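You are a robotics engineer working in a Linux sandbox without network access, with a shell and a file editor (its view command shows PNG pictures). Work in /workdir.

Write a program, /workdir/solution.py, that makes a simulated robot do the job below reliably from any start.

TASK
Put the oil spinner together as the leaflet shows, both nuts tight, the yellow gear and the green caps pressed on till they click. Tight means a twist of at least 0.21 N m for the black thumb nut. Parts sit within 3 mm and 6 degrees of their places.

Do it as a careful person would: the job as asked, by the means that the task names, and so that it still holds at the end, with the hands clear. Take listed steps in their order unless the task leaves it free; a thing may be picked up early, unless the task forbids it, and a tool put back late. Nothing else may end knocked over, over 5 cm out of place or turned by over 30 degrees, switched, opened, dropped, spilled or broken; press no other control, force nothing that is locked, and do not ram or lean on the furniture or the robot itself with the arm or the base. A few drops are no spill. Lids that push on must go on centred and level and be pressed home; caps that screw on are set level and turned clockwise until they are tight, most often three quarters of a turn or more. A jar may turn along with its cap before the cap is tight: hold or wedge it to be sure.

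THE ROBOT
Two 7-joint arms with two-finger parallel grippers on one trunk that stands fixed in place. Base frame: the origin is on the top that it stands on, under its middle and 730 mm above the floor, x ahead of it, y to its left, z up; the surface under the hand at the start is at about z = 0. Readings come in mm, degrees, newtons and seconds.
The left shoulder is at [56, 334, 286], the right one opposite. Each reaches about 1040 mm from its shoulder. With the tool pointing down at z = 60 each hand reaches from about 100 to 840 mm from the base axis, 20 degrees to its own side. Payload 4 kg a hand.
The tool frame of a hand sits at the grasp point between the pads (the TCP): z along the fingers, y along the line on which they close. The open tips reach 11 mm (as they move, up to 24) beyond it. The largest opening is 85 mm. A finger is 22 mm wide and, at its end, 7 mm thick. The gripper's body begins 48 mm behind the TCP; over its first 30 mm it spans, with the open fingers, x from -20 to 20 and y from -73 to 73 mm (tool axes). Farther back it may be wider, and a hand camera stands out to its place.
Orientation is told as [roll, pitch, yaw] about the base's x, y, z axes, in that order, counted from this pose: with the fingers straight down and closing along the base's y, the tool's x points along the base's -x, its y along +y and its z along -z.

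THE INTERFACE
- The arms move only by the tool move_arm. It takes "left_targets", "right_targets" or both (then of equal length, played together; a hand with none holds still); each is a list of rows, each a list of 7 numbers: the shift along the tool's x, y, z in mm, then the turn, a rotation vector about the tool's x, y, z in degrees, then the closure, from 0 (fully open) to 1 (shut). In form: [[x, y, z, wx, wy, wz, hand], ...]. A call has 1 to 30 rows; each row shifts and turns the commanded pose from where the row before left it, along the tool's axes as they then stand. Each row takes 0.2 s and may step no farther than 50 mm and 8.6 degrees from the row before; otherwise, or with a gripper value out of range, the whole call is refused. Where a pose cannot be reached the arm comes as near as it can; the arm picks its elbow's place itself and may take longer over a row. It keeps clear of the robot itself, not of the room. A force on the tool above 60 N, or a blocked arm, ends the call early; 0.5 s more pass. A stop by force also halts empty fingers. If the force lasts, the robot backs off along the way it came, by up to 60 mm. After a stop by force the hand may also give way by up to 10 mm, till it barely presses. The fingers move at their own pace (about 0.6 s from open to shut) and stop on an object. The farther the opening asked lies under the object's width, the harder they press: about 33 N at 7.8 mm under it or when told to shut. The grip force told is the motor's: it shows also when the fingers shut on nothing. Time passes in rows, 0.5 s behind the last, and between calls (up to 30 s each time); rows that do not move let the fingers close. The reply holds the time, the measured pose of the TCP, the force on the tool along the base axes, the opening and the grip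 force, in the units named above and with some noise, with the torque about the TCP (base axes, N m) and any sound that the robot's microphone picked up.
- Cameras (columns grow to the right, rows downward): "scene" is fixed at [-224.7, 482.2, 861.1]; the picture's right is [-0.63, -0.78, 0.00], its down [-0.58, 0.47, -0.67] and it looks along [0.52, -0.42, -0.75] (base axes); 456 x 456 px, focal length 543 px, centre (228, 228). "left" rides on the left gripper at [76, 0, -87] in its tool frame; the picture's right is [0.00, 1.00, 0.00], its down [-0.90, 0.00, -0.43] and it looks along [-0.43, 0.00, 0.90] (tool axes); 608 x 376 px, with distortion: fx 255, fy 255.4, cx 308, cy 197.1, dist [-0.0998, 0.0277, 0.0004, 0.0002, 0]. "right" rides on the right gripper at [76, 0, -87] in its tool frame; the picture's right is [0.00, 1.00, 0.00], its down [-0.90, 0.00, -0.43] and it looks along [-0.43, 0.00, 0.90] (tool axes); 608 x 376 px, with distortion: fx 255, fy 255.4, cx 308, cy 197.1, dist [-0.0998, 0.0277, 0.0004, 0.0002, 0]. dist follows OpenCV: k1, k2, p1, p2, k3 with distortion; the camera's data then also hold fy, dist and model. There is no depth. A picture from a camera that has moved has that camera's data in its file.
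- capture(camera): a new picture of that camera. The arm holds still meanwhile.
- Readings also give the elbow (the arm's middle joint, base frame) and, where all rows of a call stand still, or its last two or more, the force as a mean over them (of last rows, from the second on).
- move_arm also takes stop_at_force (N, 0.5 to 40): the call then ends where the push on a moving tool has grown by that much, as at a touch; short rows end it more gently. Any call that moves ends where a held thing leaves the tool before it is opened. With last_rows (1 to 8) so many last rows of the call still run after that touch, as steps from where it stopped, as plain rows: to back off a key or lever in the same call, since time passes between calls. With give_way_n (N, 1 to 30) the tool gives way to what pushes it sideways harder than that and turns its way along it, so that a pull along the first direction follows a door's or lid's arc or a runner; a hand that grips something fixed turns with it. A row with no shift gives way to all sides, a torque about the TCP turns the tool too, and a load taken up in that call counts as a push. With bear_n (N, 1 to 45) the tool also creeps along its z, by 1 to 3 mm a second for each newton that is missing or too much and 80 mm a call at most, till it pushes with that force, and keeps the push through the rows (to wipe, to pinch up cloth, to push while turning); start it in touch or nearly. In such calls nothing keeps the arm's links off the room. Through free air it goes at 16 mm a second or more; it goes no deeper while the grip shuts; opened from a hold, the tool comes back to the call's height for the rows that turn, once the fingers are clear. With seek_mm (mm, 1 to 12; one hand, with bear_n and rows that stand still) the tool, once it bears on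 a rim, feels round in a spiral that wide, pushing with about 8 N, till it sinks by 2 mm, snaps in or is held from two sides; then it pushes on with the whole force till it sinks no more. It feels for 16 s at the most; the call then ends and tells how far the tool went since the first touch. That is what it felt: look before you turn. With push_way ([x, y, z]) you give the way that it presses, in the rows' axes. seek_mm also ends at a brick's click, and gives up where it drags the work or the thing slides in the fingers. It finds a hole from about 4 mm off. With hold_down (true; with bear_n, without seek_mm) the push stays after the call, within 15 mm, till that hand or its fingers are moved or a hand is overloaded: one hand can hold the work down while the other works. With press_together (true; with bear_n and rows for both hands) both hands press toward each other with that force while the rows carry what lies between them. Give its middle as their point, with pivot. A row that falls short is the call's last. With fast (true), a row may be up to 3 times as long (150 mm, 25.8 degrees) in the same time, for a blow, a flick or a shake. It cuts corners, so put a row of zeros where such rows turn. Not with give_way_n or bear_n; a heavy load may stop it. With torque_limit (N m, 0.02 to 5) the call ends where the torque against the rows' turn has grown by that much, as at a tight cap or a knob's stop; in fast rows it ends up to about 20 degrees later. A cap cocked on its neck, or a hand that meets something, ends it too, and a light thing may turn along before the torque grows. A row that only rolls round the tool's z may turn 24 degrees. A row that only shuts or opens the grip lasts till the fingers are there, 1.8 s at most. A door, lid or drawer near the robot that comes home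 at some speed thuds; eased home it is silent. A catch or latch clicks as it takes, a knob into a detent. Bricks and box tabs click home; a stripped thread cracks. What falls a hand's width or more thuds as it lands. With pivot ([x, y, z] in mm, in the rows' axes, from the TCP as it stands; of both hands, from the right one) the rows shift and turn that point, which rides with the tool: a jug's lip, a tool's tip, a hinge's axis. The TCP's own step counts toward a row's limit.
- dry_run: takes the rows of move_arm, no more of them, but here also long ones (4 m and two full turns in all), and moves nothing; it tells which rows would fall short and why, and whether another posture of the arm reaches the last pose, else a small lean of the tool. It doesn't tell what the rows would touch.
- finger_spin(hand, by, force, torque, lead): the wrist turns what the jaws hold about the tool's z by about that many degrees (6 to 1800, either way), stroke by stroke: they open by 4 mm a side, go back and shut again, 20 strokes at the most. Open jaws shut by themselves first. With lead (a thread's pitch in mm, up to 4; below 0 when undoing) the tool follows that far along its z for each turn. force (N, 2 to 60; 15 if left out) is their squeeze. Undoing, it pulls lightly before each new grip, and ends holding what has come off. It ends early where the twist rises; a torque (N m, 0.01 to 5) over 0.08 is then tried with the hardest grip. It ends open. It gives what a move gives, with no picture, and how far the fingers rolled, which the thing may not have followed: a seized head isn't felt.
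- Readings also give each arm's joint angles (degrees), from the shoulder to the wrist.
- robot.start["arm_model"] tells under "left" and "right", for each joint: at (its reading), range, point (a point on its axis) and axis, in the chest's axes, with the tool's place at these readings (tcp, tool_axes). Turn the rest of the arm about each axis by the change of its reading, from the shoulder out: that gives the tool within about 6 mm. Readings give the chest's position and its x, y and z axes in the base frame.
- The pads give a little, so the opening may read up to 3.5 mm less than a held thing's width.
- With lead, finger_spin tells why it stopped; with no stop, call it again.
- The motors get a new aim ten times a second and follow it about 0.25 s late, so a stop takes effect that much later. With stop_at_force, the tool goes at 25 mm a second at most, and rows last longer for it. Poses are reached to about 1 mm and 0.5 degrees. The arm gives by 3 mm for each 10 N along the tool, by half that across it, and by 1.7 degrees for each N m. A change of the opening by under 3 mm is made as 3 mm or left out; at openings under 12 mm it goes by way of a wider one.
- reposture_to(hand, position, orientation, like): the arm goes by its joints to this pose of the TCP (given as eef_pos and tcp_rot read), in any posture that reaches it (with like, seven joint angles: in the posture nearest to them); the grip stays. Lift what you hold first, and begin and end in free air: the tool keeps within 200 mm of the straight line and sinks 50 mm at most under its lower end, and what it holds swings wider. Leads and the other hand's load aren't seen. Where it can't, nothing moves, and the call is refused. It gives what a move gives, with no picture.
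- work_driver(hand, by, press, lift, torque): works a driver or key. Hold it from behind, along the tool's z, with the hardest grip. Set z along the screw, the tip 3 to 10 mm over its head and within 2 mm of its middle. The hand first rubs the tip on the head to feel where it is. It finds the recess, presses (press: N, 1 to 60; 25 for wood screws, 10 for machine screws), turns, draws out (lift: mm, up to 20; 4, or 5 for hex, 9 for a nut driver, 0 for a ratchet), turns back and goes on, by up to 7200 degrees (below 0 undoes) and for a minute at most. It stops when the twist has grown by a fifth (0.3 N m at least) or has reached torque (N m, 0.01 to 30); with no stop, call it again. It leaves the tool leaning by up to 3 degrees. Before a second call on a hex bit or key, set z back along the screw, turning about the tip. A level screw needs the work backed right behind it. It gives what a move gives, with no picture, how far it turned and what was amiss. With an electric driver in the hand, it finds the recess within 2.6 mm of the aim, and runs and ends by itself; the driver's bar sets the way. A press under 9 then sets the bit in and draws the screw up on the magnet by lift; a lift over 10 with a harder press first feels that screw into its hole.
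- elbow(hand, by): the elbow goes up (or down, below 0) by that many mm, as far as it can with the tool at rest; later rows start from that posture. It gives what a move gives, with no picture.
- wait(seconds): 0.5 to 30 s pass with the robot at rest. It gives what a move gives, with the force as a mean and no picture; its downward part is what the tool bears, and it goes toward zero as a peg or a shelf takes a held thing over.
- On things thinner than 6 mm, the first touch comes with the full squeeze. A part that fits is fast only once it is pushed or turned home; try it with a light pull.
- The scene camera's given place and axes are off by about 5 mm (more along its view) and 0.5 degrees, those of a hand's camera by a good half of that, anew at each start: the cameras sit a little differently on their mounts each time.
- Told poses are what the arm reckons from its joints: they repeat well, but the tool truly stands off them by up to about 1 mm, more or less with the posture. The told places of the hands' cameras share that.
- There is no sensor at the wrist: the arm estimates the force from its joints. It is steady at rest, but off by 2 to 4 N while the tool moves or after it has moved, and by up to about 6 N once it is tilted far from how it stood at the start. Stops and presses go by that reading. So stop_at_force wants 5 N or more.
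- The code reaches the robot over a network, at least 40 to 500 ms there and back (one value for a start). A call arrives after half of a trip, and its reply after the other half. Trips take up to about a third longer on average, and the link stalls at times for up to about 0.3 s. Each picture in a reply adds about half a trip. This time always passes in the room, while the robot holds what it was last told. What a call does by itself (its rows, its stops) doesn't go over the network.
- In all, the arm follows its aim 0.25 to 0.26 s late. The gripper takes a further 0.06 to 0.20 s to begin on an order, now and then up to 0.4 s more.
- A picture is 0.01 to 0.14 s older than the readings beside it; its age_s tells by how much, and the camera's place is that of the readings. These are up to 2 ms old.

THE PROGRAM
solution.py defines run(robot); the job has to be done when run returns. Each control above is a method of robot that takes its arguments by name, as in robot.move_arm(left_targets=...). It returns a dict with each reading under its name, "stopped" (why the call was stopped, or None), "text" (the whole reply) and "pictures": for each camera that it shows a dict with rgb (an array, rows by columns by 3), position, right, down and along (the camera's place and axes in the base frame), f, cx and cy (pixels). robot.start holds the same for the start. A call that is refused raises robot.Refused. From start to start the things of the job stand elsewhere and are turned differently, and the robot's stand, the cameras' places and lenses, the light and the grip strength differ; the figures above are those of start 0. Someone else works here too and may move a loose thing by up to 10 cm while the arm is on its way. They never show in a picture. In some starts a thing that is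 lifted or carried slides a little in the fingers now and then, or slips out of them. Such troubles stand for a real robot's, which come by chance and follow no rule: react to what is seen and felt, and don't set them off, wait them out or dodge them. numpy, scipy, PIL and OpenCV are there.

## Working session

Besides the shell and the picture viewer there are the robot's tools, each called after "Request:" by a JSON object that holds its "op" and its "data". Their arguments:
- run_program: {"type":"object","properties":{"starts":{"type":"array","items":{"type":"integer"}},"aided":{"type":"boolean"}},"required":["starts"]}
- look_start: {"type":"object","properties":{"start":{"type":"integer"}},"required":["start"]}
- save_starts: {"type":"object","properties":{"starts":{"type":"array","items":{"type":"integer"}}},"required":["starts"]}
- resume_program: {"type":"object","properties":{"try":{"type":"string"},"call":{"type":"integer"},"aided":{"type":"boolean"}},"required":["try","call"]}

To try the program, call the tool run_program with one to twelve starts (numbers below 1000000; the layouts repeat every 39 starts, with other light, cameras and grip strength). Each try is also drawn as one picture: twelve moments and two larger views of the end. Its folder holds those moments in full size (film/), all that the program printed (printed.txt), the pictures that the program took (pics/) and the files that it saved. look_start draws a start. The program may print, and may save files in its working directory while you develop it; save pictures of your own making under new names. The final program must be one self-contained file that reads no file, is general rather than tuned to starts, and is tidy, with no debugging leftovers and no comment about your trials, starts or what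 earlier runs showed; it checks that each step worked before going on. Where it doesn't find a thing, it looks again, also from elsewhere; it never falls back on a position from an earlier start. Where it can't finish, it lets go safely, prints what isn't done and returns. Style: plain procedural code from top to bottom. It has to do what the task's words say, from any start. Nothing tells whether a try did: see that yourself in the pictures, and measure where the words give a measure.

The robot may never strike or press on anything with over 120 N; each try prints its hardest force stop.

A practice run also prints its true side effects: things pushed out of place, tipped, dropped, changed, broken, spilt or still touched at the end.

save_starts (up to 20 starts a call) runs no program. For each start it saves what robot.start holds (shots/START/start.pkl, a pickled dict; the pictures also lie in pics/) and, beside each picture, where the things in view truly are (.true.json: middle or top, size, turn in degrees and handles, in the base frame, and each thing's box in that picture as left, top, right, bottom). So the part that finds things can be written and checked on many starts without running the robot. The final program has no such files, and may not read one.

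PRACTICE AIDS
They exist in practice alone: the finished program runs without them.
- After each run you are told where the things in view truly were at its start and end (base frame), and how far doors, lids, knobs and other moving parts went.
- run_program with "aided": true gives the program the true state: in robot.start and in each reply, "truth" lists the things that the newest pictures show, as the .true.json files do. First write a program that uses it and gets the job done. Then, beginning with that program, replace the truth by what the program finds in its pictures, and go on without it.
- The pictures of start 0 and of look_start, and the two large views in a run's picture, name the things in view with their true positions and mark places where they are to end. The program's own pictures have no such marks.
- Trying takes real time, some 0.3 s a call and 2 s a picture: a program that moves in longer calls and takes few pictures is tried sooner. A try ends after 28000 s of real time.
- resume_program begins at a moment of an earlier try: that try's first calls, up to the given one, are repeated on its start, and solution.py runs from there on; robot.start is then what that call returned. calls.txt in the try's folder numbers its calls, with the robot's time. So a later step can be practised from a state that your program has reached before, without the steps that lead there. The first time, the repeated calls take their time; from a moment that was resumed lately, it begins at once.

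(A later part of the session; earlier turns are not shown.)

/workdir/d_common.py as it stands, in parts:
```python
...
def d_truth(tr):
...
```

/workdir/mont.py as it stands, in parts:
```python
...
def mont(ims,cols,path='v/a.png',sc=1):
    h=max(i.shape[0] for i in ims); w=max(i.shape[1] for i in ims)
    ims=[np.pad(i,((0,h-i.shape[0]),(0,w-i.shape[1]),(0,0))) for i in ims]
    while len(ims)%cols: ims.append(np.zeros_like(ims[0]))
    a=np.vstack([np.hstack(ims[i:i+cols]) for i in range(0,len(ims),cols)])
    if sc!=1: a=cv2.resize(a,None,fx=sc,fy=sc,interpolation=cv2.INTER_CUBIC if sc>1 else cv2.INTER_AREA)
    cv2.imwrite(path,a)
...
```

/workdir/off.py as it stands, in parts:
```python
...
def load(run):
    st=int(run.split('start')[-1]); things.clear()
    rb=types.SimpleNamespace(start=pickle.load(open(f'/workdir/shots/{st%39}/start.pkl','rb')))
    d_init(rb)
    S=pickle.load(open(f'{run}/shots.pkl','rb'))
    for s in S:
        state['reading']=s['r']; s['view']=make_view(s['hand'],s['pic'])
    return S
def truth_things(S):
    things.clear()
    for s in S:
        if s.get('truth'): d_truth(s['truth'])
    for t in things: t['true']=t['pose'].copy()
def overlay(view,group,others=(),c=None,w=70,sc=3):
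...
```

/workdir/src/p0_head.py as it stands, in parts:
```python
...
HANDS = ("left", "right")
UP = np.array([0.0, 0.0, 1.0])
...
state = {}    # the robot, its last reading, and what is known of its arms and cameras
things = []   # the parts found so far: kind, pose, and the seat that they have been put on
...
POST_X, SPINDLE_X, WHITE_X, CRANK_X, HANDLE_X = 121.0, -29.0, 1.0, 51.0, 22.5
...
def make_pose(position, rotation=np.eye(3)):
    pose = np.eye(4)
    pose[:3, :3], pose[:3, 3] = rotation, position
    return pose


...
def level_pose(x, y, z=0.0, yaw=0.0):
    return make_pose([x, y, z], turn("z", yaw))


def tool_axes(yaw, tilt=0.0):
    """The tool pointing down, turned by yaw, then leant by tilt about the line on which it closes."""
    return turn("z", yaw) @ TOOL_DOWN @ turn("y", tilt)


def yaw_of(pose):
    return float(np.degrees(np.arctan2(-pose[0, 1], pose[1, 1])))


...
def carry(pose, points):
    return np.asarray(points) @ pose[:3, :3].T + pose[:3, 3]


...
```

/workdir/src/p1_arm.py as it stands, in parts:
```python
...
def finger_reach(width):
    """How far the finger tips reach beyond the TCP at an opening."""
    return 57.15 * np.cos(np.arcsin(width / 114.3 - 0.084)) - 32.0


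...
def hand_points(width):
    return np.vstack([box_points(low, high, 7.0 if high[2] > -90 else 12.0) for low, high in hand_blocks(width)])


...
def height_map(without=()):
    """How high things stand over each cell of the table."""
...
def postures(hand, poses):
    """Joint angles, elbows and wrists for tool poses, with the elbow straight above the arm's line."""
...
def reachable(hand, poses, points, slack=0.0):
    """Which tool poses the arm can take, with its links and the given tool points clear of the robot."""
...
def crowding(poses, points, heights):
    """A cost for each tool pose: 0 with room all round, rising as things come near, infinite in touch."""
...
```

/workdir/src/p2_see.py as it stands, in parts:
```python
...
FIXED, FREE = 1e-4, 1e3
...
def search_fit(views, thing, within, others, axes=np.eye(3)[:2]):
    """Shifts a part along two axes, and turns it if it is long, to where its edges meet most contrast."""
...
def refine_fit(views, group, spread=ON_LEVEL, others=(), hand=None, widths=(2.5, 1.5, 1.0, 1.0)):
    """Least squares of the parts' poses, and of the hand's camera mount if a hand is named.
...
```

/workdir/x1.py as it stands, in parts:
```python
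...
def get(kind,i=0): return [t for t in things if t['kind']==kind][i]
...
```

```bash
cd /workdir && cat src/p2_see.py && cat d_common.py && cat x1.py && cat off.py && cat truth.py && cat mont.py
```

```text
# ---------------------------------------------------------------- pictures, and fitting a part's edges to them

FIXED, FREE = 1e-4, 1e3
ON_LEVEL = np.array([FREE, FREE, FIXED, FIXED, FIXED, FREE])    # how far x, y, z and the three turns may change
MOUNT_SPREAD = np.array([2.5, 2.5, 3.0, 0.4, 0.4, 0.4])


def make_view(camera, picture):
    """A picture with its camera's data; a hand's camera is placed by the hand's reading."""
    image = picture["rgb"].astype(np.float32)
    view = dict(camera=camera, image=cv2.GaussianBlur(image, (0, 0), 0.6), rgb=image,
                told=make_pose(picture["position"], Rotation.from_matrix(
                    np.array([picture["right"], picture["down"], picture["along"]]).T).as_matrix()),
                focal=np.array([picture["f"], picture.get("fy", picture["f"])]),
                centre=np.array([picture["cx"], picture["cy"]]), dist=picture.get("dist", np.zeros(5)))
    if camera in HANDS:
        view.update(tool=tool(camera), opening=opening(camera))
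    return view


def look(camera):
    return make_view(camera, command("capture", camera=camera)["pictures"][camera])


def nudge(change):
    return make_pose(change[:3], Rotation.from_rotvec(change[3:], degrees=True).as_matrix())


def eye_pose(view):
    return view["told"] @ nudge(state[view["camera"]]["mount"]) if view["camera"] in HANDS else view["told"]


def project(view, points):
    """Pixels of points in the base frame; those behind or far beside the camera land outside the picture."""
    eye = eye_pose(view)
    local = (points - eye[:3, 3]) @ eye[:3, :3]
    x, y = np.moveaxis(np.clip(local[..., :2] / np.maximum(local[..., 2:], 1.0), -2.2, 2.2), -1, 0)
    k1, k2, p1, p2, k3 = view["dist"]
    r2 = x * x + y * y
    scale = 1 + r2 * (k1 + r2 * (k2 + r2 * k3))
    bent = np.stack([x * scale + 2 * p1 * x * y + p2 * (r2 + 2 * x * x),
                     y * scale + p1 * (r2 + 2 * y * y) + 2 * p2 * x * y], -1)
    return bent * view["focal"] + view["centre"]


def in_picture(view, pixels, border=2.0):
    size = np.array(view["image"].shape[1::-1])
    return ((pixels >= border) & (pixels <= size - 1 - border)).all(-1)


def sample(image, pixels):
    flat = pixels.reshape(-1, pixels.shape[-2], 2).astype(np.float32)
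    values = cv2.remap(image, flat[..., 0], flat[..., 1], cv2.INTER_LINEAR, borderMode=cv2.BORDER_REPLICATE)
    return values.reshape(pixels.shape[:-1] + image.shape[2:])


def crosses_box(points, eye, low, high):
    """Whether the lines of sight from the points to the eye pass through a box."""
    ray = eye - points
    ray = np.where(abs(ray) < 1e-9, 1e-9, ray)
    a, b = (low - points) / ray, (high - points) / ray
    return np.maximum(np.minimum(a, b).max(-1), 0) < np.minimum(np.maximum(a, b).min(-1), 1)


def hidden_by(kind, pose, points, eye, grow):
    """Which points a part, grown by so much, hides from the eye."""
    inverse = np.linalg.inv(pose)
    points, eye = carry(inverse, points), carry(inverse, eye)
    hidden = np.zeros(len(points), bool)
    for solid in SHAPES[kind]:
        extra = grow - (0.45 * solid["bevel"] if grow < 0 else 0)
        z0, z1 = solid["z0"] - extra, solid["z1"] + extra
        if "half" in solid:
            x, y = np.array(solid["half"]) + extra
            hidden |= crosses_box(points, eye, np.array([-x, -y, z0]), np.array([x, y, z1]))
        elif solid["z1"] > solid["z0"]:
            start, ray = points - [solid["x"], 0, 0], eye - points
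            rise = np.where(abs(ray[:, 2]) < 1e-9, 1e-9, ray[:, 2])
            a, b = np.sort(np.clip([(z0 - start[:, 2]) / rise, (z1 - start[:, 2]) / rise], 0, 1), axis=0)
            nearest = np.clip(-(start * ray)[:, :2].sum(1) / ((ray[:, :2] ** 2).sum(1) + 1e-9), a, b)
            radii = [np.linalg.norm((start + t[:, None] * ray)[:, :2], axis=1) for t in (nearest, a, b)]
            hidden |= (b > a) & (radii[0] < solid["r"] + extra) & (np.maximum(*radii[1:]) > solid["bore"] - extra)
    return hidden


def hidden_by_hand(view, points):
    if "tool" not in view:
        return np.zeros(len(points), bool)
    inverse = np.linalg.inv(view["tool"])
    boxes = hand_blocks(view["opening"])
    boxes = boxes[boxes[:, 1, 0] < 30]
    return crosses_box(carry(inverse, points)[:, None], carry(inverse, eye_pose(view)[:3, 3]),
                       boxes[:, 0] - 1.5, boxes[:, 1] + 1.5).any(1)


def edge_points(kind, eye):
    """Points on a part's edges and outline as seen from the eye, in its own frame, and the edges' directions."""
    edges = []    # points, the normals of the two faces that meet there, the bevel between them
    for solid in SHAPES[kind]:
        z0, z1, bevel = solid["z0"], solid["z1"], solid["bevel"]
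        if "half" in solid:
            for axis, sign in ((0, 1), (0, -1), (1, 1), (1, -1)):
                out, along = sign * np.eye(3)[axis], np.eye(3)[1 - axis]
                span = solid["half"][1 - axis] - bevel - 2
                line = out * solid["half"][axis] + np.linspace(-span, span, int(8 + span / 4))[:, None] * along
                edges += [(line + z1 * UP, out, UP, bevel), (line + z0 * UP, out, -UP, 0.0)][:1 + (bevel > 0)]
            continue
        centre = np.array([solid["x"], 0, 0])
        around = np.linspace(0, 2 * np.pi, int(16 + 1.2 * solid["r"]), endpoint=False)
        out = np.stack([np.cos(around), np.sin(around), 0 * around], 1)
        rims = dict(top=(solid["r"], z1, out, UP, bevel), foot=(solid["r"], z0, out, -UP, 0.0),
                    hole=(solid["r"], z1, -out, UP, 0.0), bore=(solid["bore"], z1, -out, UP, 0.0))
        for name in solid["edges"]:
            if name in rims:
                radius, z, *faces = rims[name]
                edges.append((centre + radius * out + z * UP, *faces))
            elif np.hypot(*(eye - centre)[:2]) > 1.5 * solid["r"]:
                bearing = np.arctan2(*(eye - centre)[1::-1])
                spread = np.arccos(solid["r"] / np.hypot(*(eye - centre)[:2]))
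                levels = np.linspace(z0 + 2, z1 - bevel - 2, int(3 + (z1 - z0) / 8))[:, None] * UP
                for angle in (bearing - spread, bearing + spread):
                    normal = np.array([np.cos(angle), np.sin(angle), 0])
                    edges.append((centre + solid["r"] * normal + levels, normal, np.cross(UP, normal), -1.0))
    points, first, second = (np.vstack([np.broadcast_to(edge[i], edge[0].shape) for edge in edges]) for i in range(3))
    bevel = np.concatenate([np.full(len(edge[0]), edge[3]) for edge in edges])
    sight, tangents = unit(eye - points), np.cross(first, second)
    facing = np.stack([(first * sight).sum(1), (second * sight).sum(1)]) > 0
    across = unit(np.cross(tangents, sight))
    across *= np.sign((across * (first + second)).sum(1, keepdims=True))
    points = points + np.maximum(bevel, 0)[:, None] * (across - first - second)
    seen = (bevel < 0) | (facing[0] != facing[1]) | (facing.all(0) & (bevel < 0.5))
    return points[seen], tangents[seen]


def scan_edges(view, thing, reach, others):
    """The picture's contrast across each visible edge point of a part, within reach pixels of it."""
    pose, eye = thing["pose"], eye_pose(view)[:3, 3]
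    points, tangents = edge_points(thing["kind"], carry(np.linalg.inv(pose), eye))
    points, tangents = carry(pose, points), tangents @ pose[:3, :3].T
    pixels = project(view, points)
    seen = in_picture(view, pixels, 5) & ~hidden_by(thing["kind"], pose, points, eye, -0.3)
    seen &= ~hidden_by_hand(view, points)
    for near in others:
        if near is not thing and seen.any():
            seen &= ~hidden_by(near["kind"], near["pose"], points + 0.5 * UP, eye, 0.3)
    points, tangents, pixels = points[seen], tangents[seen], pixels[seen]
    if len(points) < 4:
        return None
    slopes = np.stack([project(view, points + 0.1 * axis) - pixels for axis in np.eye(3)], -1) / 0.1
    along = unit((slopes @ tangents[..., None])[..., 0])
    across = along[:, ::-1] * [1, -1]
    offsets = np.arange(-reach - 0.5, reach + 0.6, 0.5)
    lines = pixels[:, None] + offsets[:, None] * across[:, None]
    colours = np.mean([sample(view["image"], lines + side * along[:, None]) for side in (-1.5, 0, 1.5)], 0)
    contrast = np.linalg.norm(colours[:, 2:] - colours[:, :-2], axis=-1)
    relative = contrast / (np.linalg.norm(colours[:, 1:-1], axis=-1) + 40)
    pull = (across[:, None] @ slopes)[:, 0]
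    per_degree = np.radians(1.0)
    lens = eye_pose(view)[:3, :3]
    return dict(offsets=offsets[1:-1], contrast=contrast, strength=relative / (relative + 0.05), pixels=pixels,
                by_part=np.hstack([pull, per_degree * np.cross(points - pose[:3, 3], pull)]),
                by_mount=-np.hstack([pull @ lens, per_degree * np.cross(points - eye, pull) @ lens]))


def move_thing(thing, change):
    pose = thing["pose"]
    thing["pose"] = make_pose(pose[:3, 3] + change[:3], nudge(change)[:3, :3] @ pose[:3, :3])


def search_fit(views, thing, within, others, axes=np.eye(3)[:2]):
    """Shifts a part along two axes, and turns it if it is long, to where its edges meet most contrast."""
    scans = [scan for scan in (scan_edges(view, thing, int(2.4 * within) + 2, others) for view in views) if scan]
    if not scans:
        return
    steps = np.linspace(-within, within, 2 * int(min(within * 1.5, 16)) + 1)
    turns = np.linspace(-within, within, 11) / 4 if thing["kind"] in ("base", "bridge") else [0.0]
    a, b, spin = (grid.reshape(-1, 1) for grid in np.meshgrid(steps, steps, turns))
    changes = np.hstack([a * axes[0] + b * axes[1], 0 * spin, 0 * spin, spin]).astype(np.float32)
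    score = 0
    for scan in scans:
        some = slice(None, None, 1 + len(scan["pixels"]) // 120)
        strength = scan["strength"][some]
        index = np.round((changes @ scan["by_part"][some].T.astype(np.float32) - scan["offsets"][0]) * 2).astype(int)
        score = score + strength[np.arange(len(strength)), np.clip(index, 0, strength.shape[1] - 1)].sum(1)
    move_thing(thing, changes[np.argmax(score * (1 - 0.05 * np.hypot(a, b)[:, 0] / within))].astype(float))


def nearest_edges(scan, width):
    """For each edge point: how many pixels away the likeliest edge lies, and how clear it is."""
    contrast, offsets = scan["contrast"], scan["offsets"]
    peaks = (contrast[:, 1:-1] >= contrast[:, :-2]) & (contrast[:, 1:-1] > contrast[:, 2:])
    merit = peaks * scan["strength"][:, 1:-1] * np.exp(-0.5 * (offsets[1:-1] / width) ** 2)
    index, rows = merit.argmax(1) + 1, np.arange(len(contrast))
    left, middle, right = (contrast[rows, index + k] for k in (-1, 0, 1))
    fine = np.clip(0.5 * (right - left) / np.maximum(2 * middle - left - right, 1e-6), -1, 1)
    return offsets[index] + 0.5 * fine, scan["strength"][rows, index] * peaks.any(1)


def refine_fit(views, group, spread=ON_LEVEL, others=(), hand=None, widths=(2.5, 1.5, 1.0, 1.0)):
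    """Least squares of the parts' poses, and of the hand's camera mount if a hand is named.

    Each part gets its support: about 0.6 where clear edges lie all along its outline, 0.2 on bare table.
    """
    total = np.zeros(6 * len(group) + 6)
    for width in widths:
        rows, misses, weights = [np.zeros((0, len(total)))], [np.zeros(0)], [np.zeros(0)]
        for number, thing in enumerate(group):
            supports = [np.zeros(0)]
            for view in views:
                scan = scan_edges(view, thing, int(2 * width) + 1, others)
                if scan:
                    miss, clear = nearest_edges(scan, width)
                    row = np.zeros((len(miss), len(total)))
                    row[:, 6 * number:6 * number + 6], row[:, -6:] = scan["by_part"], scan["by_mount"]
                    rows.append(row), misses.append(miss), weights.append(clear ** 2)
                    supports.append(clear * np.exp(-0.5 * (miss / 1.2) ** 2))
            supports = np.concatenate(supports)
            thing["support"] = float(supports.sum() / max(len(supports), 12))
        rows, misses, weights = np.vstack(rows), np.concatenate(misses), np.concatenate(weights)
        prior = np.concatenate([np.minimum(spread, [30, 30, 30, 30, 30, 30 if thing["kind"] in TURNED else FIXED])
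                                for thing in group] + [MOUNT_SPREAD if hand else np.full(6, FIXED)]) ** -2.0
        total[-6:] = state[hand]["mount"] if hand else 0
        change = np.zeros(len(total))
        for _ in range(4):
            robust = weights / (1 + ((misses - rows @ change) / (0.5 * width)) ** 2)
            change = np.linalg.solve(rows.T * robust @ rows + np.diag(prior), rows.T @ (robust * misses) - prior * total)
        total += change
        for number, thing in enumerate(group):
            move_thing(thing, change[6 * number:6 * number + 6])
        if hand:
            state[hand]["mount"] = total[-6:].copy()


# ---- dev only
import pickle, time
AB={'spinner base':'base','red rubber pad':'pad','steel tub':'tub','brass bush':'bush','sieve basket':'basket','clear lid':'lid','blue gear bridge':'bridge','white gear':'white','orange crank wheel':'crank','small yellow gear':'yellow','black thumb nut':'nut','green axle cap':'cap','leaflet':'leaf'}
SHOTS=[]
def d_init(robot):
    state.update(robot=robot, reading=robot.start, held=None, clutter=np.zeros(MAP_SIZE,np.float32))
    read_arms()
def d_truth(tr):
    for t in tr:
        k=AB.get(t['name'])
        if k in SHAPES:
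            p=level_pose(t['centre'][0],t['centre'][1],t['foot_top_z'][0],t['yaw'])
            if not any(x['kind']==k and (COUNT[k]==1 or apart(x['pose'],p)<5) for x in things): things.append(dict(kind=k,pose=p,seat=None))
        elif k=='leaf':
            state['leaf']=t['centre']
            X,Y=np.meshgrid(MAP_LOW[0]+CELL*np.arange(MAP_SIZE[0]),MAP_LOW[1]+CELL*np.arange(MAP_SIZE[1]),indexing='ij')
            h=np.clip((X-t['centre'][0]+110)*1.75,0,270)*(abs(Y-t['centre'][1])<220)
            state['clutter']=np.maximum(state['clutter'],h).astype(np.float32)
def d_snap(cam,tag=''):
    r=state['robot'].capture(camera=cam); pic=r['pictures'][cam]
    SHOTS.append(dict(tag=tag,hand=cam,pic=pic,r={k:v for k,v in state['reading'].items() if k not in('pictures','text','arm_model','truth')},truth=r.get('truth')))
    if r.get('truth'): d_truth(r['truth'])
    return pic
def d_dump(): pickle.dump(SHOTS,open('shots.pkl','wb'))
def brief(h,tag=''):
    r=state['reading']; print(tag,h,'t',r['t'],'p',r[h+'_eef_pos'],'rot',r[h+'_tcp_rot'],'F',r[h+'_force'],'op',r[h+'_opening'],r[h+'_grasp_force'],'stop',r['stopped'])
GRIP={"pad":(56,1.5),"tub":(3,52),"bush":(22,1.5),"basket":(8,70),"lid":(32,12),"bridge":(32,1.5),"nut":(30,4),"yellow":(22,1.5),"white":(34,1.5),"crank":(62,1.5),"cap":(16,4)}
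def get(kind,i=0): return [t for t in things if t['kind']==kind][i]
def grasp_pose(t,yaw):
    w,tip=GRIP[t['kind']]; R=tool_axes(yaw)
    return make_pose(t['pose'][:3,3]+UP*(tip+finger_reach(w))+(R[:,1]*69.3 if t['kind']=='tub' else 72*t['pose'][:3,0] if t['kind']=='bridge' else 0),R)
def dlook(h,tag):
    n=len(things); v=make_view(h,d_snap(h,tag)); del things[n:]; return v
def say(h,tag):
    r=state['reading']; extra=[l for l in r['text'].split('\n') if not any(l.startswith(k) for k in('t:','left_','right_','chest','left joints','right joints'))]
    print(tag,'t',r['t'],r[h+'_eef_pos'],'F',r[h+'_force'],'op',r[h+'_opening'],r[h+'_grasp_force'],extra,file=LOG,flush=True)
def calibrate(h):
    t=get('bridge'); pts=hand_points(85); H=height_map(); V=[]; c=t['pose'][:3,3]
    for want,dz in [(0,110),(120,110),(240,110),(60,230)]:
        G=np.array([make_pose(c*[1,1,0]+[0,0,38+dz]-tool_axes(y)[:,0]*25,tool_axes(y)) for y in range(0,360,15)])
        cost=crowding(G,pts,H)+np.where(reachable(h,G,pts),0,np.inf)+abs(wrap(np.arange(0,360,15)-want))/30
        travel(h,G[cost.argmin()]); V.append(dlook(h,'bridge'))
    refine_fit(V,[t],others=things,hand=h,widths=(6,6,4,3,2,1.5,1,1)); print('mount',state[h]['mount'],t['support'],file=LOG)
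def inspect(h,tag,x=SPINDLE_X,z=200):
    b=get('base'); c=carry(b['pose'],[x,0,0]); pts=hand_points(85); set_fingers(h,85)
    Y=np.array([yaw_of(b['pose'])+90,yaw_of(b['pose'])-90])
    G=np.array([make_pose(c+[0,0,z]-tool_axes(y)[:,0]*25,tool_axes(y)) for y in Y])
    cost=crowding(G,pts,height_map())+np.where(reachable(h,G,pts),0,np.inf)+abs(wrap(Y-yaw_of(tool(h))))/90
    travel(h,G[cost.argmin()]); v=dlook(h,'inspect '+tag)
    search_fit([v],b,4,things); refine_fit([v],[b],others=things); print('base',b['pose'][:2,3].round(2),round(yaw_of(b['pose']),2),round(b['support'],2),file=LOG)
    print('   truth',[(AB[t['name']],t['centre'],t['foot_top_z'],t['tilt']) for t in SHOTS[-1]['truth'] if AB.get(t['name'])==tag],file=LOG)
    return v
def pick(h,t,yaws=None):
    k=t['kind']; w,tip=GRIP[k]; ow=min(85,w+(22 if k in('tub','basket') else 14))
    Y=np.arange(0,360,15.) if yaws is None else np.array(yaws)
    G=np.array([grasp_pose(t,y) for y in Y]); pts=hand_points(ow); pts[:,2]-=0
    G2=G.copy(); G2[:,2,3]+=50
    cost=crowding(G,pts,height_map([t]))+np.where(reachable(h,G,pts)&reachable(h,G2,pts),0,np.inf)+abs(wrap(Y-yaw_of(tool(h))))/180
    assert np.isfinite(cost.min()),k
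    y=Y[cost.argmin()]; travel(h,shifted(grasp_pose(t,y),z=50)); v=dlook(h,'hover '+k); y0=yaw_of(t['pose'])
    search_fit([v],t,5,things); refine_fit([v],[t],others=things); y+=yaw_of(t['pose'])-y0
    if t['support']<0.35:
        print('moved',k,file=LOG); travel(h,shifted(tool(h),z=120)); d_snap(h,'moved')
        c=min((x for x in SHOTS[-1]['truth'] if AB.get(x['name'])==k),key=lambda x:np.hypot(*(np.array(x['centre'][:2])-t['pose'][:2,3])))
        t['pose']=level_pose(*c['centre'][:2],0,c['yaw']); return pick(h,t,yaws)
    print('pick',k,t['pose'][:3,3].round(1),round(t['support'],2),file=LOG)
    g=grasp_pose(t,y); state[h]['opening']=ow; follow(h,[shifted(g,z=35)]); follow(h,[g],10); settle(h,g); say(h,'at')
    set_fingers(h,0 if w<10 else w-9); say(h,'grip')
    ih=np.linalg.inv(tool(h))@t['pose']; ih[1,3]=-69.3 if k=='tub' else 0
    if k=='bridge': ih[:3,:3]=np.round(ih[:3,:3])
    t['in_hand']=ih; state['held']=t
    follow(h,[shifted(tool(h),z=30)],10); say(h,'lift'); dlook(h,'held '+k); SHOTS[-1]['in_hand']=ih
def place(h,t,target,top,seat,rel=None,err=(0,0),force=None,hold=False):
    k=t['kind']; by=yaw_of(get('base')['pose']); ih=t['in_hand']
    Y=by+(np.arange(0,360,15.) if rel is None else np.array(rel))
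    G=np.array([level_pose(*target[:2],seat,y)@np.linalg.inv(ih) for y in Y])
    pts=hand_points(GRIP[k][0]+10); G2=G.copy(); G2[:,2,3]+=top-seat+10; G3=G.copy(); G3[:,2,3]+=3
    cost=crowding(G3,pts,height_map([t]))+np.where(reachable(h,G,pts)&reachable(h,G2,pts),0,np.inf)+abs(wrap(np.array([yaw_of(g) for g in G])-yaw_of(tool(h))))/180
    if not np.isfinite(cost.min()): print('no clear place',file=LOG); cost=np.where(reachable(h,G,pts),0,np.inf)
    g=shifted(G[cost.argmin()],*err); travel(h,shifted(g,z=top-seat+8)); settle(h,shifted(g,z=top-seat+8)); say(h,'over'); dlook(h,'over '+k); SHOTS[-1]['in_hand']=ih
    def z(): return (tool(h)@ih)[2,3]
    def down(d,step): return send_rows(h,[[0,0,step,0,0,0]]*int(np.ceil(d/step)),stop_at_force=6)
    r=down(z()-seat+4,1.5); say(h,'down z=%.1f'%z())
    if z()>seat+3 and not hold and not(force and z()<top-3):
        send_rows(h,[[0]*6]*2,bear_n=10,seek_mm=4); say(h,'seek z=%.1f'%z())
    if force:
        send_rows(h,[[0]*6]*15,bear_n=force); say(h,'press z=%.1f'%z())
    t['pose']=tool(h)@ih
    if hold: state['held']=None; return
    set_fingers(h,GRIP[k][0]+10); state['held']=None; say(h,'open')
    follow(h,[shifted(tool(h),z=25)],10)
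def run(robot):
    global LOG
    d_init(robot); d_truth(robot.start['truth']); LOG=open('log.txt','w')
    try:
        for h in HANDS: park(h)
        d_snap('scene','scene'); h='left'
        calibrate(h); inspect(h,'base')
        B=lambda x: carry(get('base')['pose'],[x,0,0])
        for k,top,seat in [('pad',68,14),('tub',68,24),('bush',68,40),('basket',68,50)]:
            t=get(k); pick(h,t); place(h,t,B(SPINDLE_X),top,seat)
        inspect(h,'basket'); park(h); h='right'; calibrate(h); inspect(h,'base')
        t=get('lid'); pick(h,t); place(h,t,B(SPINDLE_X),150,92); inspect(h,'lid')
        t=get('bridge'); y=yaw_of(t['pose']); pick(h,t,[y,y+180]); place(h,t,B(0),154,126,[0]); inspect(h,'bridge',0,230)
        park(h); h='left'; inspect(h,'bridge',0,230); pickle.dump((things,{h:state[h] for h in HANDS}),open('state.pkl','wb'))
        for i,x in enumerate([-POST_X,POST_X]):
            t=get('nut',i); pick(h,t); place(h,t,B(x),154,140,hold=True)
            for n in range(2):
                command('finger_spin',hand=h,by=1500,force=20,torque=0.3,lead=1.5); say(h,'spin')
                if n==0: dlook(h,'spun')
            state[h]['opening']=opening(h); follow(h,[shifted(tool(h),z=30)],10); inspect(h,'nut',x,230)
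        b=get('bridge'); v=inspect(h,'bridge',10,215); refine_fit([v],[b],others=things); print('bridge',b['pose'][:3,3],yaw_of(b['pose']),b['support'],file=LOG)
        C=lambda x: carry(b['pose'],[x,0,0])
        for k,i,x,top,seat,f in [('yellow',0,SPINDLE_X,150,140,30),('white',0,WHITE_X,166,140,None),('crank',0,CRANK_X,166,140,None),('cap',0,WHITE_X,166,152,30),('cap',1,CRANK_X,166,152,30)]:
            t=get(k,i); y=yaw_of(t['pose']); pick(h,t,[y,y+180] if k=='crank' else None); place(h,t,C(x),top,seat,rel=[0] if k=='crank' else None,force=f); inspect(h,k,10,230)
    finally:
        d_dump(); LOG.close()
# offline harness
import glob,pickle,sys,types
import numpy as np, cv2
from mont import mont, lab
np.set_printoptions(suppress=True,precision=2,linewidth=170)
import os
for f in sorted(glob.glob('/workdir/src/p*.py'))+['/workdir/d_common.py']: exec(compile(open(f).read(),f,'exec'))
import truth as TR
def load(run):
    st=int(run.split('start')[-1]); things.clear()
    rb=types.SimpleNamespace(start=pickle.load(open(f'/workdir/shots/{st%39}/start.pkl','rb')))
    d_init(rb)
    S=pickle.load(open(f'{run}/shots.pkl','rb'))
    for s in S:
        state['reading']=s['r']; s['view']=make_view(s['hand'],s['pic'])
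    return S
def truth_things(S):
    things.clear()
    for s in S:
        if s.get('truth'): d_truth(s['truth'])
    for t in things: t['true']=t['pose'].copy()
def overlay(view,group,others=(),c=None,w=70,sc=3):
    if c is None: c=project(view,carry(group[0]['pose'],[0,0,8.]))
    M=np.array([[sc,0,(w-c[0])*sc],[0,sc,(w-c[1])*sc]],float)
    im=cv2.warpAffine(view['rgb'][...,::-1].astype(np.uint8),M,(2*w*sc,2*w*sc),flags=cv2.INTER_CUBIC)
    for t in group:
        s=scan_edges(view,t,3,others)
        if s:
            for p in s['pixels']: cv2.circle(im,tuple(np.round((M@[*p,1])*16).astype(int)),14,(0,255,0) if t['kind']!='cap' else (255,0,255),-1,cv2.LINE_AA,4)
    return im
import json, numpy as np
ab={'spinner base':'base','red rubber pad':'pad','steel tub':'tub','brass bush':'bush','sieve basket':'basket','clear lid':'lid','blue gear bridge':'bridge','white gear':'white','orange crank wheel':'crank','small yellow gear':'yellow','black thumb nut':'nut','green axle cap':'cap','leaflet':'leaf'}
def things(i):
    seen={}
    for c in ['scene','right','left']:
        for t in json.load(open(f'/workdir/shots/{i%39}/pics/000_{c}.true.json'))['things']:
            seen[(t['name'],tuple(t['centre']))]=t
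    return [(ab.get(n,n),np.array(c),t['yaw']) for (n,c),t in seen.items()]
import pickle,sys,cv2,numpy as np
def mont(ims,cols,path='v/a.png',sc=1):
    h=max(i.shape[0] for i in ims); w=max(i.shape[1] for i in ims)
    ims=[np.pad(i,((0,h-i.shape[0]),(0,w-i.shape[1]),(0,0))) for i in ims]
    while len(ims)%cols: ims.append(np.zeros_like(ims[0]))
    a=np.vstack([np.hstack(ims[i:i+cols]) for i in range(0,len(ims),cols)])
    if sc!=1: a=cv2.resize(a,None,fx=sc,fy=sc,interpolation=cv2.INTER_CUBIC if sc>1 else cv2.INTER_AREA)
    cv2.imwrite(path,a)
def lab(im,s):
    im=np.ascontiguousarray(im); cv2.putText(im,str(s),(3,14),0,0.5,(0,255,255),1); return im
```

```bash
cd /workdir && ls runs && cat runs/012_start0/log.txt | cut -c1-260 | tail -40; tail -20 runs/012_start0/printed.txt | cut -c1-300; tail -5 runs/012_start0/calls.txt
```

```text
003_start0
004_start0
005_start0
006_start3
007_start3
008_start0
008_start12
009_start17
009_start6
010_start0
011_start0
012_start0
grip t 54.3 [222.5, -200.9, 21.6] F [-1.0, -0.6, -0.1] op 47.2 0.0 []
lift t 55.7 [223.2, -200.9, 52.4] F [-0.3, -0.4, -1.5] op 47.2 0.1 []
over t 63.3 [311.3, 54.0, 97.4] F [-0.3, 0.3, 0.2] op 47.2 0.0 []
down z=13.9 t 73.5 [311.6, 54.1, 35.5] F [0.0, 1.1, 3.4] op 47.2 0.2 ["stopped in row 14 (left hand): the force on the tool changed by as much as was asked; the commanded pose now lies on the row's line, as far along as the tool got"]
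open t 74.5 [311.6, 54.1, 35.4] F [0.0, 1.2, 2.6] op 66.3 0.0 []
pick tub [297.7 313.8   0. ] 0.62
at t 93.3 [315.5, 380.8, 76.3] F [-0.5, 0.0, 2.6] op 25.1 0.1 []
grip t 94.4 [315.6, 381.0, 76.4] F [-0.3, 0.5, 3.2] op 4.3 30.3 []
lift t 95.8 [316.0, 381.2, 107.3] F [-0.3, 0.5, -2.4] op 4.3 30.1 []
over t 106.6 [368.5, 93.3, 152.6] F [-0.1, -0.5, -2.5] op 4.3 30.1 []
down z=19.3 t 115.5 [368.3, 93.0, 95.6] F [-1.0, -1.4, -0.2] op 4.3 29.5 []
open t 116.5 [368.4, 93.0, 95.8] F [-1.1, -1.0, 1.3] op 12.9 0.0 []
pick bush [201.5 -93.8  -0. ] 0.74
at t 140.9 [201.3, -93.7, 26.4] F [-2.1, -0.6, 1.2] op 36.0 0.2 []
grip t 141.9 [200.8, -94.3, 26.3] F [-2.2, 0.0, 1.2] op 20.5 25.8 []
lift t 143.3 [201.7, -94.2, 56.8] F [-0.7, 0.9, -0.5] op 20.5 25.6 []
over t 157.3 [311.9, 54.0, 102.5] F [-1.4, 0.0, 0.0] op 20.5 25.1 []
down z=40.2 t 163.3 [311.6, 53.5, 66.5] F [-0.6, -1.5, 2.5] op 20.5 25.7 ["stopped in row 26 (left hand): the force on the tool changed by as much as was asked; the commanded pose now lies on the row's line, as far along as the tool got"]
open t 164.3 [311.4, 55.1, 66.6] F [-0.1, -1.4, 1.5] op 31.7 0.0 []
pick basket [486.4 345.9   0. ] 0.84
at t 171.6 [486.4, 345.8, 95.4] F [-0.2, -0.6, 2.8] op 31.7 0.0 []
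grip t 172.7 [486.3, 345.7, 95.4] F [-0.4, -0.4, 3.0] op 7.9 32.8 []
lift t 174.7 [487.0, 346.9, 124.9] F [-0.6, 1.3, -1.8] op 7.9 33.1 []
over t 184.9 [311.1, 54.5, 171.7] F [-0.2, -0.7, -1.8] op 7.9 32.4 []
down z=50.0 t 189.7 [311.9, 54.6, 145.4] F [-1.7, -0.5, 0.8] op 7.9 32.4 ["stopped in row 20 (left hand): the force on the tool changed by as much as was asked; the commanded pose now lies on the row's line, as far along as the tool got"]
open t 190.6 [311.9, 54.6, 145.3] F [-2.0, -0.5, 0.8] op 18.2 0.1 []
base [312.54  24.93] -88.36 0.59
   truth [('basket', [311.0, 53.0, 100.0], [50.0, 150.0], 0)]
mount [-0.61528407  2.60306191 -4.72317791  0.28525069 -0.0635929  -0.01374099] 0.8032624088130137
base [311.45  23.48] -88.32 0.69
   truth [('base', [312.0, 24.0, 77.0], [0.0, 154.0], 0)]
pick lid [ 428.4 -298.5   -0. ] 0.83
at t 254.8 [428.7, -298.5, 36.0] F [1.2, 1.1, 2.2] op 45.9 0.0 []
grip t 255.9 [428.3, -299.5, 35.9] F [0.0, 1.6, 0.5] op 29.7 26.2 []
lift t 257.1 [427.8, -298.4, 66.0] F [0.9, -0.4, -1.5] op 29.7 25.8 []
over t 267.1 [310.6, 52.1, 194.8] F [-0.2, 1.4, 0.1] op 29.7 25.1 []
down z=86.3 t 277.9 [310.0, 52.1, 122.2] F [-1.1, 1.5, 0.1] op 29.7 25.5 []
open t 279.1 [310.4, 52.4, 122.3] F [-1.5, 0.8, 0.1] op 41.9 0.1 []
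base [311.16  23.46] -88.33 0.7
   truth [('lid', [312.0, 54.0, 99.0], [86.0, 112.0], 0)]
Traceback (most recent call last):
  File "solution.py", line 800, in run
    t=get('bridge'); y=yaw_of(t['pose']); pick(h,t,[y,y+180]); place(h,t,B(0),154,126,[0]); inspect(h,'bridge',0,230)
                                          ~~~~^^^^^^^^^^^^^^^
  File "solution.py", line 755, in pick
    assert np.isfinite(cost.min()),k
           ~~~~~~~~~~~^^^^^^^^^^^^
AssertionError: bridge
162 279.1 s move_arm
163 280.3 s move_arm
164 282.0 s move_arm
165 283.6 s move_arm
166 283.7 s capture
```

View /workdir/start0/pics/000_scene.png

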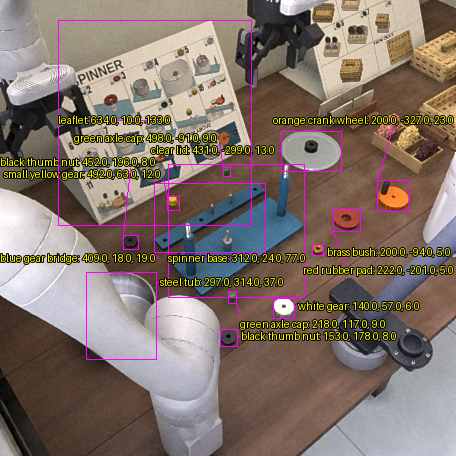

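```bash
cd /workdir && cat > t1.py <<'E'
exec(open('off.py').read())
exec(open('x1.py').read())
S=load('runs/012_start0'); things.clear()
d_truth(state['robot'].start['truth']) if 'truth' in state['robot'].start else None
for s in S[:3]:
    if s.get('truth'): d_truth(s['truth'])
print([(t['kind'],t['pose'][:3,3].round(0),round(yaw_of(t['pose']))) for t in things])
b=get('base')
for k,z in (('pad',14),('tub',19),('bush',40),('basket',50),('lid',86)): get(k)['pose']=level_pose(*carry(b['pose'],[SPINDLE_X,0,0])[:2],z)
t=get('bridge'); y=yaw_of(t['pose']); pts=hand_points(46)
for off in (40,60,72,85):
  G=np.array([make_pose(t['pose'][:3,3]+UP*(1.5+finger_reach(32))+off*t['pose'][:3,0],tool_axes(a)) for a in (y,y+180)])
  print(off,crowding(G,pts,height_map([t])),reachable('right',G,pts),postures('right',G)[0].round(0))
E
python3 t1.py
```

```text
[('base', array([312.,  24.,   0.]), -89), ('pad', array([ 222., -201.,    0.]), 47), ('tub', array([297., 314.,   0.]), 72), ('bush', array([200., -94.,   0.]), -28), ('basket', array([486., 345.,   0.]), 106), ('lid', array([ 431., -299.,    0.]), 8), ('bridge', array([409.,  18.,   0.]), -90), ('white', array([140.,  57.,   0.]), -161), ('crank', array([ 200., -327.,    0.]), 20), ('yellow', array([492.,  63.,   0.]), -114), ('nut', array([153., 178.,   0.]), -109), ('nut', array([452., 196.,   0.]), -67), ('cap', array([218., 117.,   0.]), -2), ('cap', array([498., -91.,   0.]), 94)]
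40 [inf inf] [ True  True] [[  41.   43.    0.  102.   -0.   35.   49.]
 [  41.   43.    0.  102.   -0.   35. -131.]]
60 [8. 8.] [ True  True] [[  40.   42.    0.  105.   -0.   33.   50.]
 [  40.   42.    0.  105.   -0.   33. -130.]]
72 [8. 8.] [ True  True] [[  38.   41.    0.  107.   -0.   32.   52.]
 [  38.   41.    0.  107.   -0.   32. -128.]]
85 [inf inf] [ True  True] [[  37.   41.    0.  108.    0.   31.   53.]
 [  37.   41.    0.  108.    0.   31. -127.]]
```

```bash
cd /workdir && cat > t1.py <<'E'
exec(open('off.py').read())
exec(open('x1.py').read())
ims=[]
for run in ['runs/010_start0','runs/012_start0']:
    S=load(run); truth_things(S[:1]); 
    for s in S[:6]: d_truth(s['truth'])
    print([s['tag']+s['hand'][0] for s in S])
    for h in HANDS:
        V=[s['view'] for s in S if s['tag']=='bridge' and s['hand']==h]
        if V: refine_fit(V,[get('bridge')],others=things,hand=h,widths=(6,6,4,3,2,1.5,1,1)); print(h,state[h]['mount'])
    b=get('base')
    for s in S:
        tag=s['tag'].split()
        if tag[0] in('over','held'):
            t=get(tag[1]); t['pose']=s['view']['tool']@s['in_hand']
            p0=t['pose'].copy()
            refine_fit([s['view']],[t],spread=np.array([3,3,3,FIXED,FIXED,FIXED]),others=things)
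            print('   ',s['tag'],'in-hand change',(p0[:3,3]*0+(t['pose'][:3,3]-p0[:3,3])@s['view']['tool'][:3,:3]).round(2),round(t['support'],2))
        if tag[0] in('over','inspect'):
            search_fit([s['view']],b,4,things); refine_fit([s['view']],[b],others=things)
            print(s['tag'],s['hand'],carry(b['pose'],[SPINDLE_X,0,0]),round(yaw_of(b['pose']),2),round(b['support'],2))
        if tag[0]=='over':
            if run.endswith('010_start0') or tag[1]=='lid': ims.append(overlay(s['view'],[b,t],things,c=np.array([304,188]),w=300,sc=1)[112:488])
            t['pose']=level_pose(*carry(b['pose'],[SPINDLE_X,0,0])[:2],dict(pad=14,tub=24,bush=40,basket=50,lid=92)[tag[1]])
mont(ims,2)
E
python3 t1.py
```

```text
['scenes', 'bridgel', 'bridgel', 'bridgel', 'bridgel', 'inspect basel', 'hover padl', 'held padl', 'over padl', 'inspect padl', 'hover tubl', 'held tubl', 'over tubl', 'inspect tubl', 'hover bushl', 'held bushl', 'over bushl', 'inspect bushl', 'hover basketl', 'held basketl', 'over basketl', 'inspect basketl']
left [ 1.36 -0.85  1.14  0.39  0.02 -0.02]
inspect base left [311.83  53.85  -0.  ] -88.48 0.63
    held pad in-hand change [-0.62 -0.16  1.07] 0.16
    over pad in-hand change [-0.56 -0.48 -0.46] 0.15
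over pad left [312.57  53.77  -0.  ] -88.69 0.64
inspect pad left [311.71  53.81  -0.  ] -88.51 0.65
    held tub in-hand change [1.3  0.41 0.15] 0.45
    over tub in-hand change [-1.3   0.58 -0.09] 0.49
over tub left [312.33  53.24  -0.  ] -88.16 0.63
inspect tub left [311.92  53.95  -0.  ] -88.52 0.64
    held bush in-hand change [-0.05  0.09 -0.97] 0.68
    over bush in-hand change [ 0.06 -0.25 -1.08] 0.75
over bush left [312.34  53.93  -0.  ] -88.63 0.59
inspect bush left [312.1  53.9  -0. ] -88.55 0.65
    held basket in-hand change [-0.4  -0.48  0.57] 0.81
    over basket in-hand change [-0.39 -0.01  0.9 ] 0.71
over basket left [312.07  54.26  -0.  ] -88.57 0.63
inspect basket left [311.78  54.23  -0.  ] -88.6 0.66
['scenes', 'bridgel', 'bridgel', 'bridgel', 'bridgel', 'inspect basel', 'hover padl', 'held padl', 'over padl', 'hover tubl', 'held tubl', 'over tubl', 'hover bushl', 'held bushl', 'over bushl', 'hover basketl', 'held basketl', 'over basketl', 'inspect basketl', 'bridger', 'bridger', 'bridger', 'bridger', 'inspect baser', 'hover lidr', 'held lidr', 'over lidr', 'inspect lidr']
left [ 1.42 -0.56  1.22  0.46  0.01 -0.04]
right [-0.61  2.6  -4.72  0.29 -0.06 -0.01]
inspect base left [311.92  54.1   -0.  ] -88.46 0.63
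    held pad in-hand change [-0.77 -0.19 -0.15] 0.14
    over pad in-hand change [-1.02 -0.11  0.61] 0.15
over pad left [312.75  53.89  -0.  ] -88.65 0.64
    held tub in-hand change [-0.4   1.08  0.05] 0.51
    over tub in-hand change [-0.49  1.54 -0.72] 0.49
over tub left [312.33  53.3    0.  ] -88.27 0.59
    held bush in-hand change [ 0.76  0.45 -0.62] 0.64
    over bush in-hand change [ 1.43  0.49 -1.14] 0.73
over bush left [311.73  53.16   0.  ] -88.37 0.65
    held basket in-hand change [-0.52  0.54  0.85] 0.8
    over basket in-hand change [-0.1   0.57  0.85] 0.7
over basket left [311.53  53.6    0.  ] -88.49 0.64
inspect basket left [311.68  53.93   0.  ] -88.35 0.59
inspect base right [310.58  52.44   0.  ] -88.32 0.69
    held lid in-hand change [-0.08  0.08  0.11] 0.81
    over lid in-hand change [-0.26  0.11  0.01] 0.81
over lid right [310.4   52.51   0.  ] -88.23 0.65
inspect lid right [310.29  52.42   0.  ] -88.32 0.71
```

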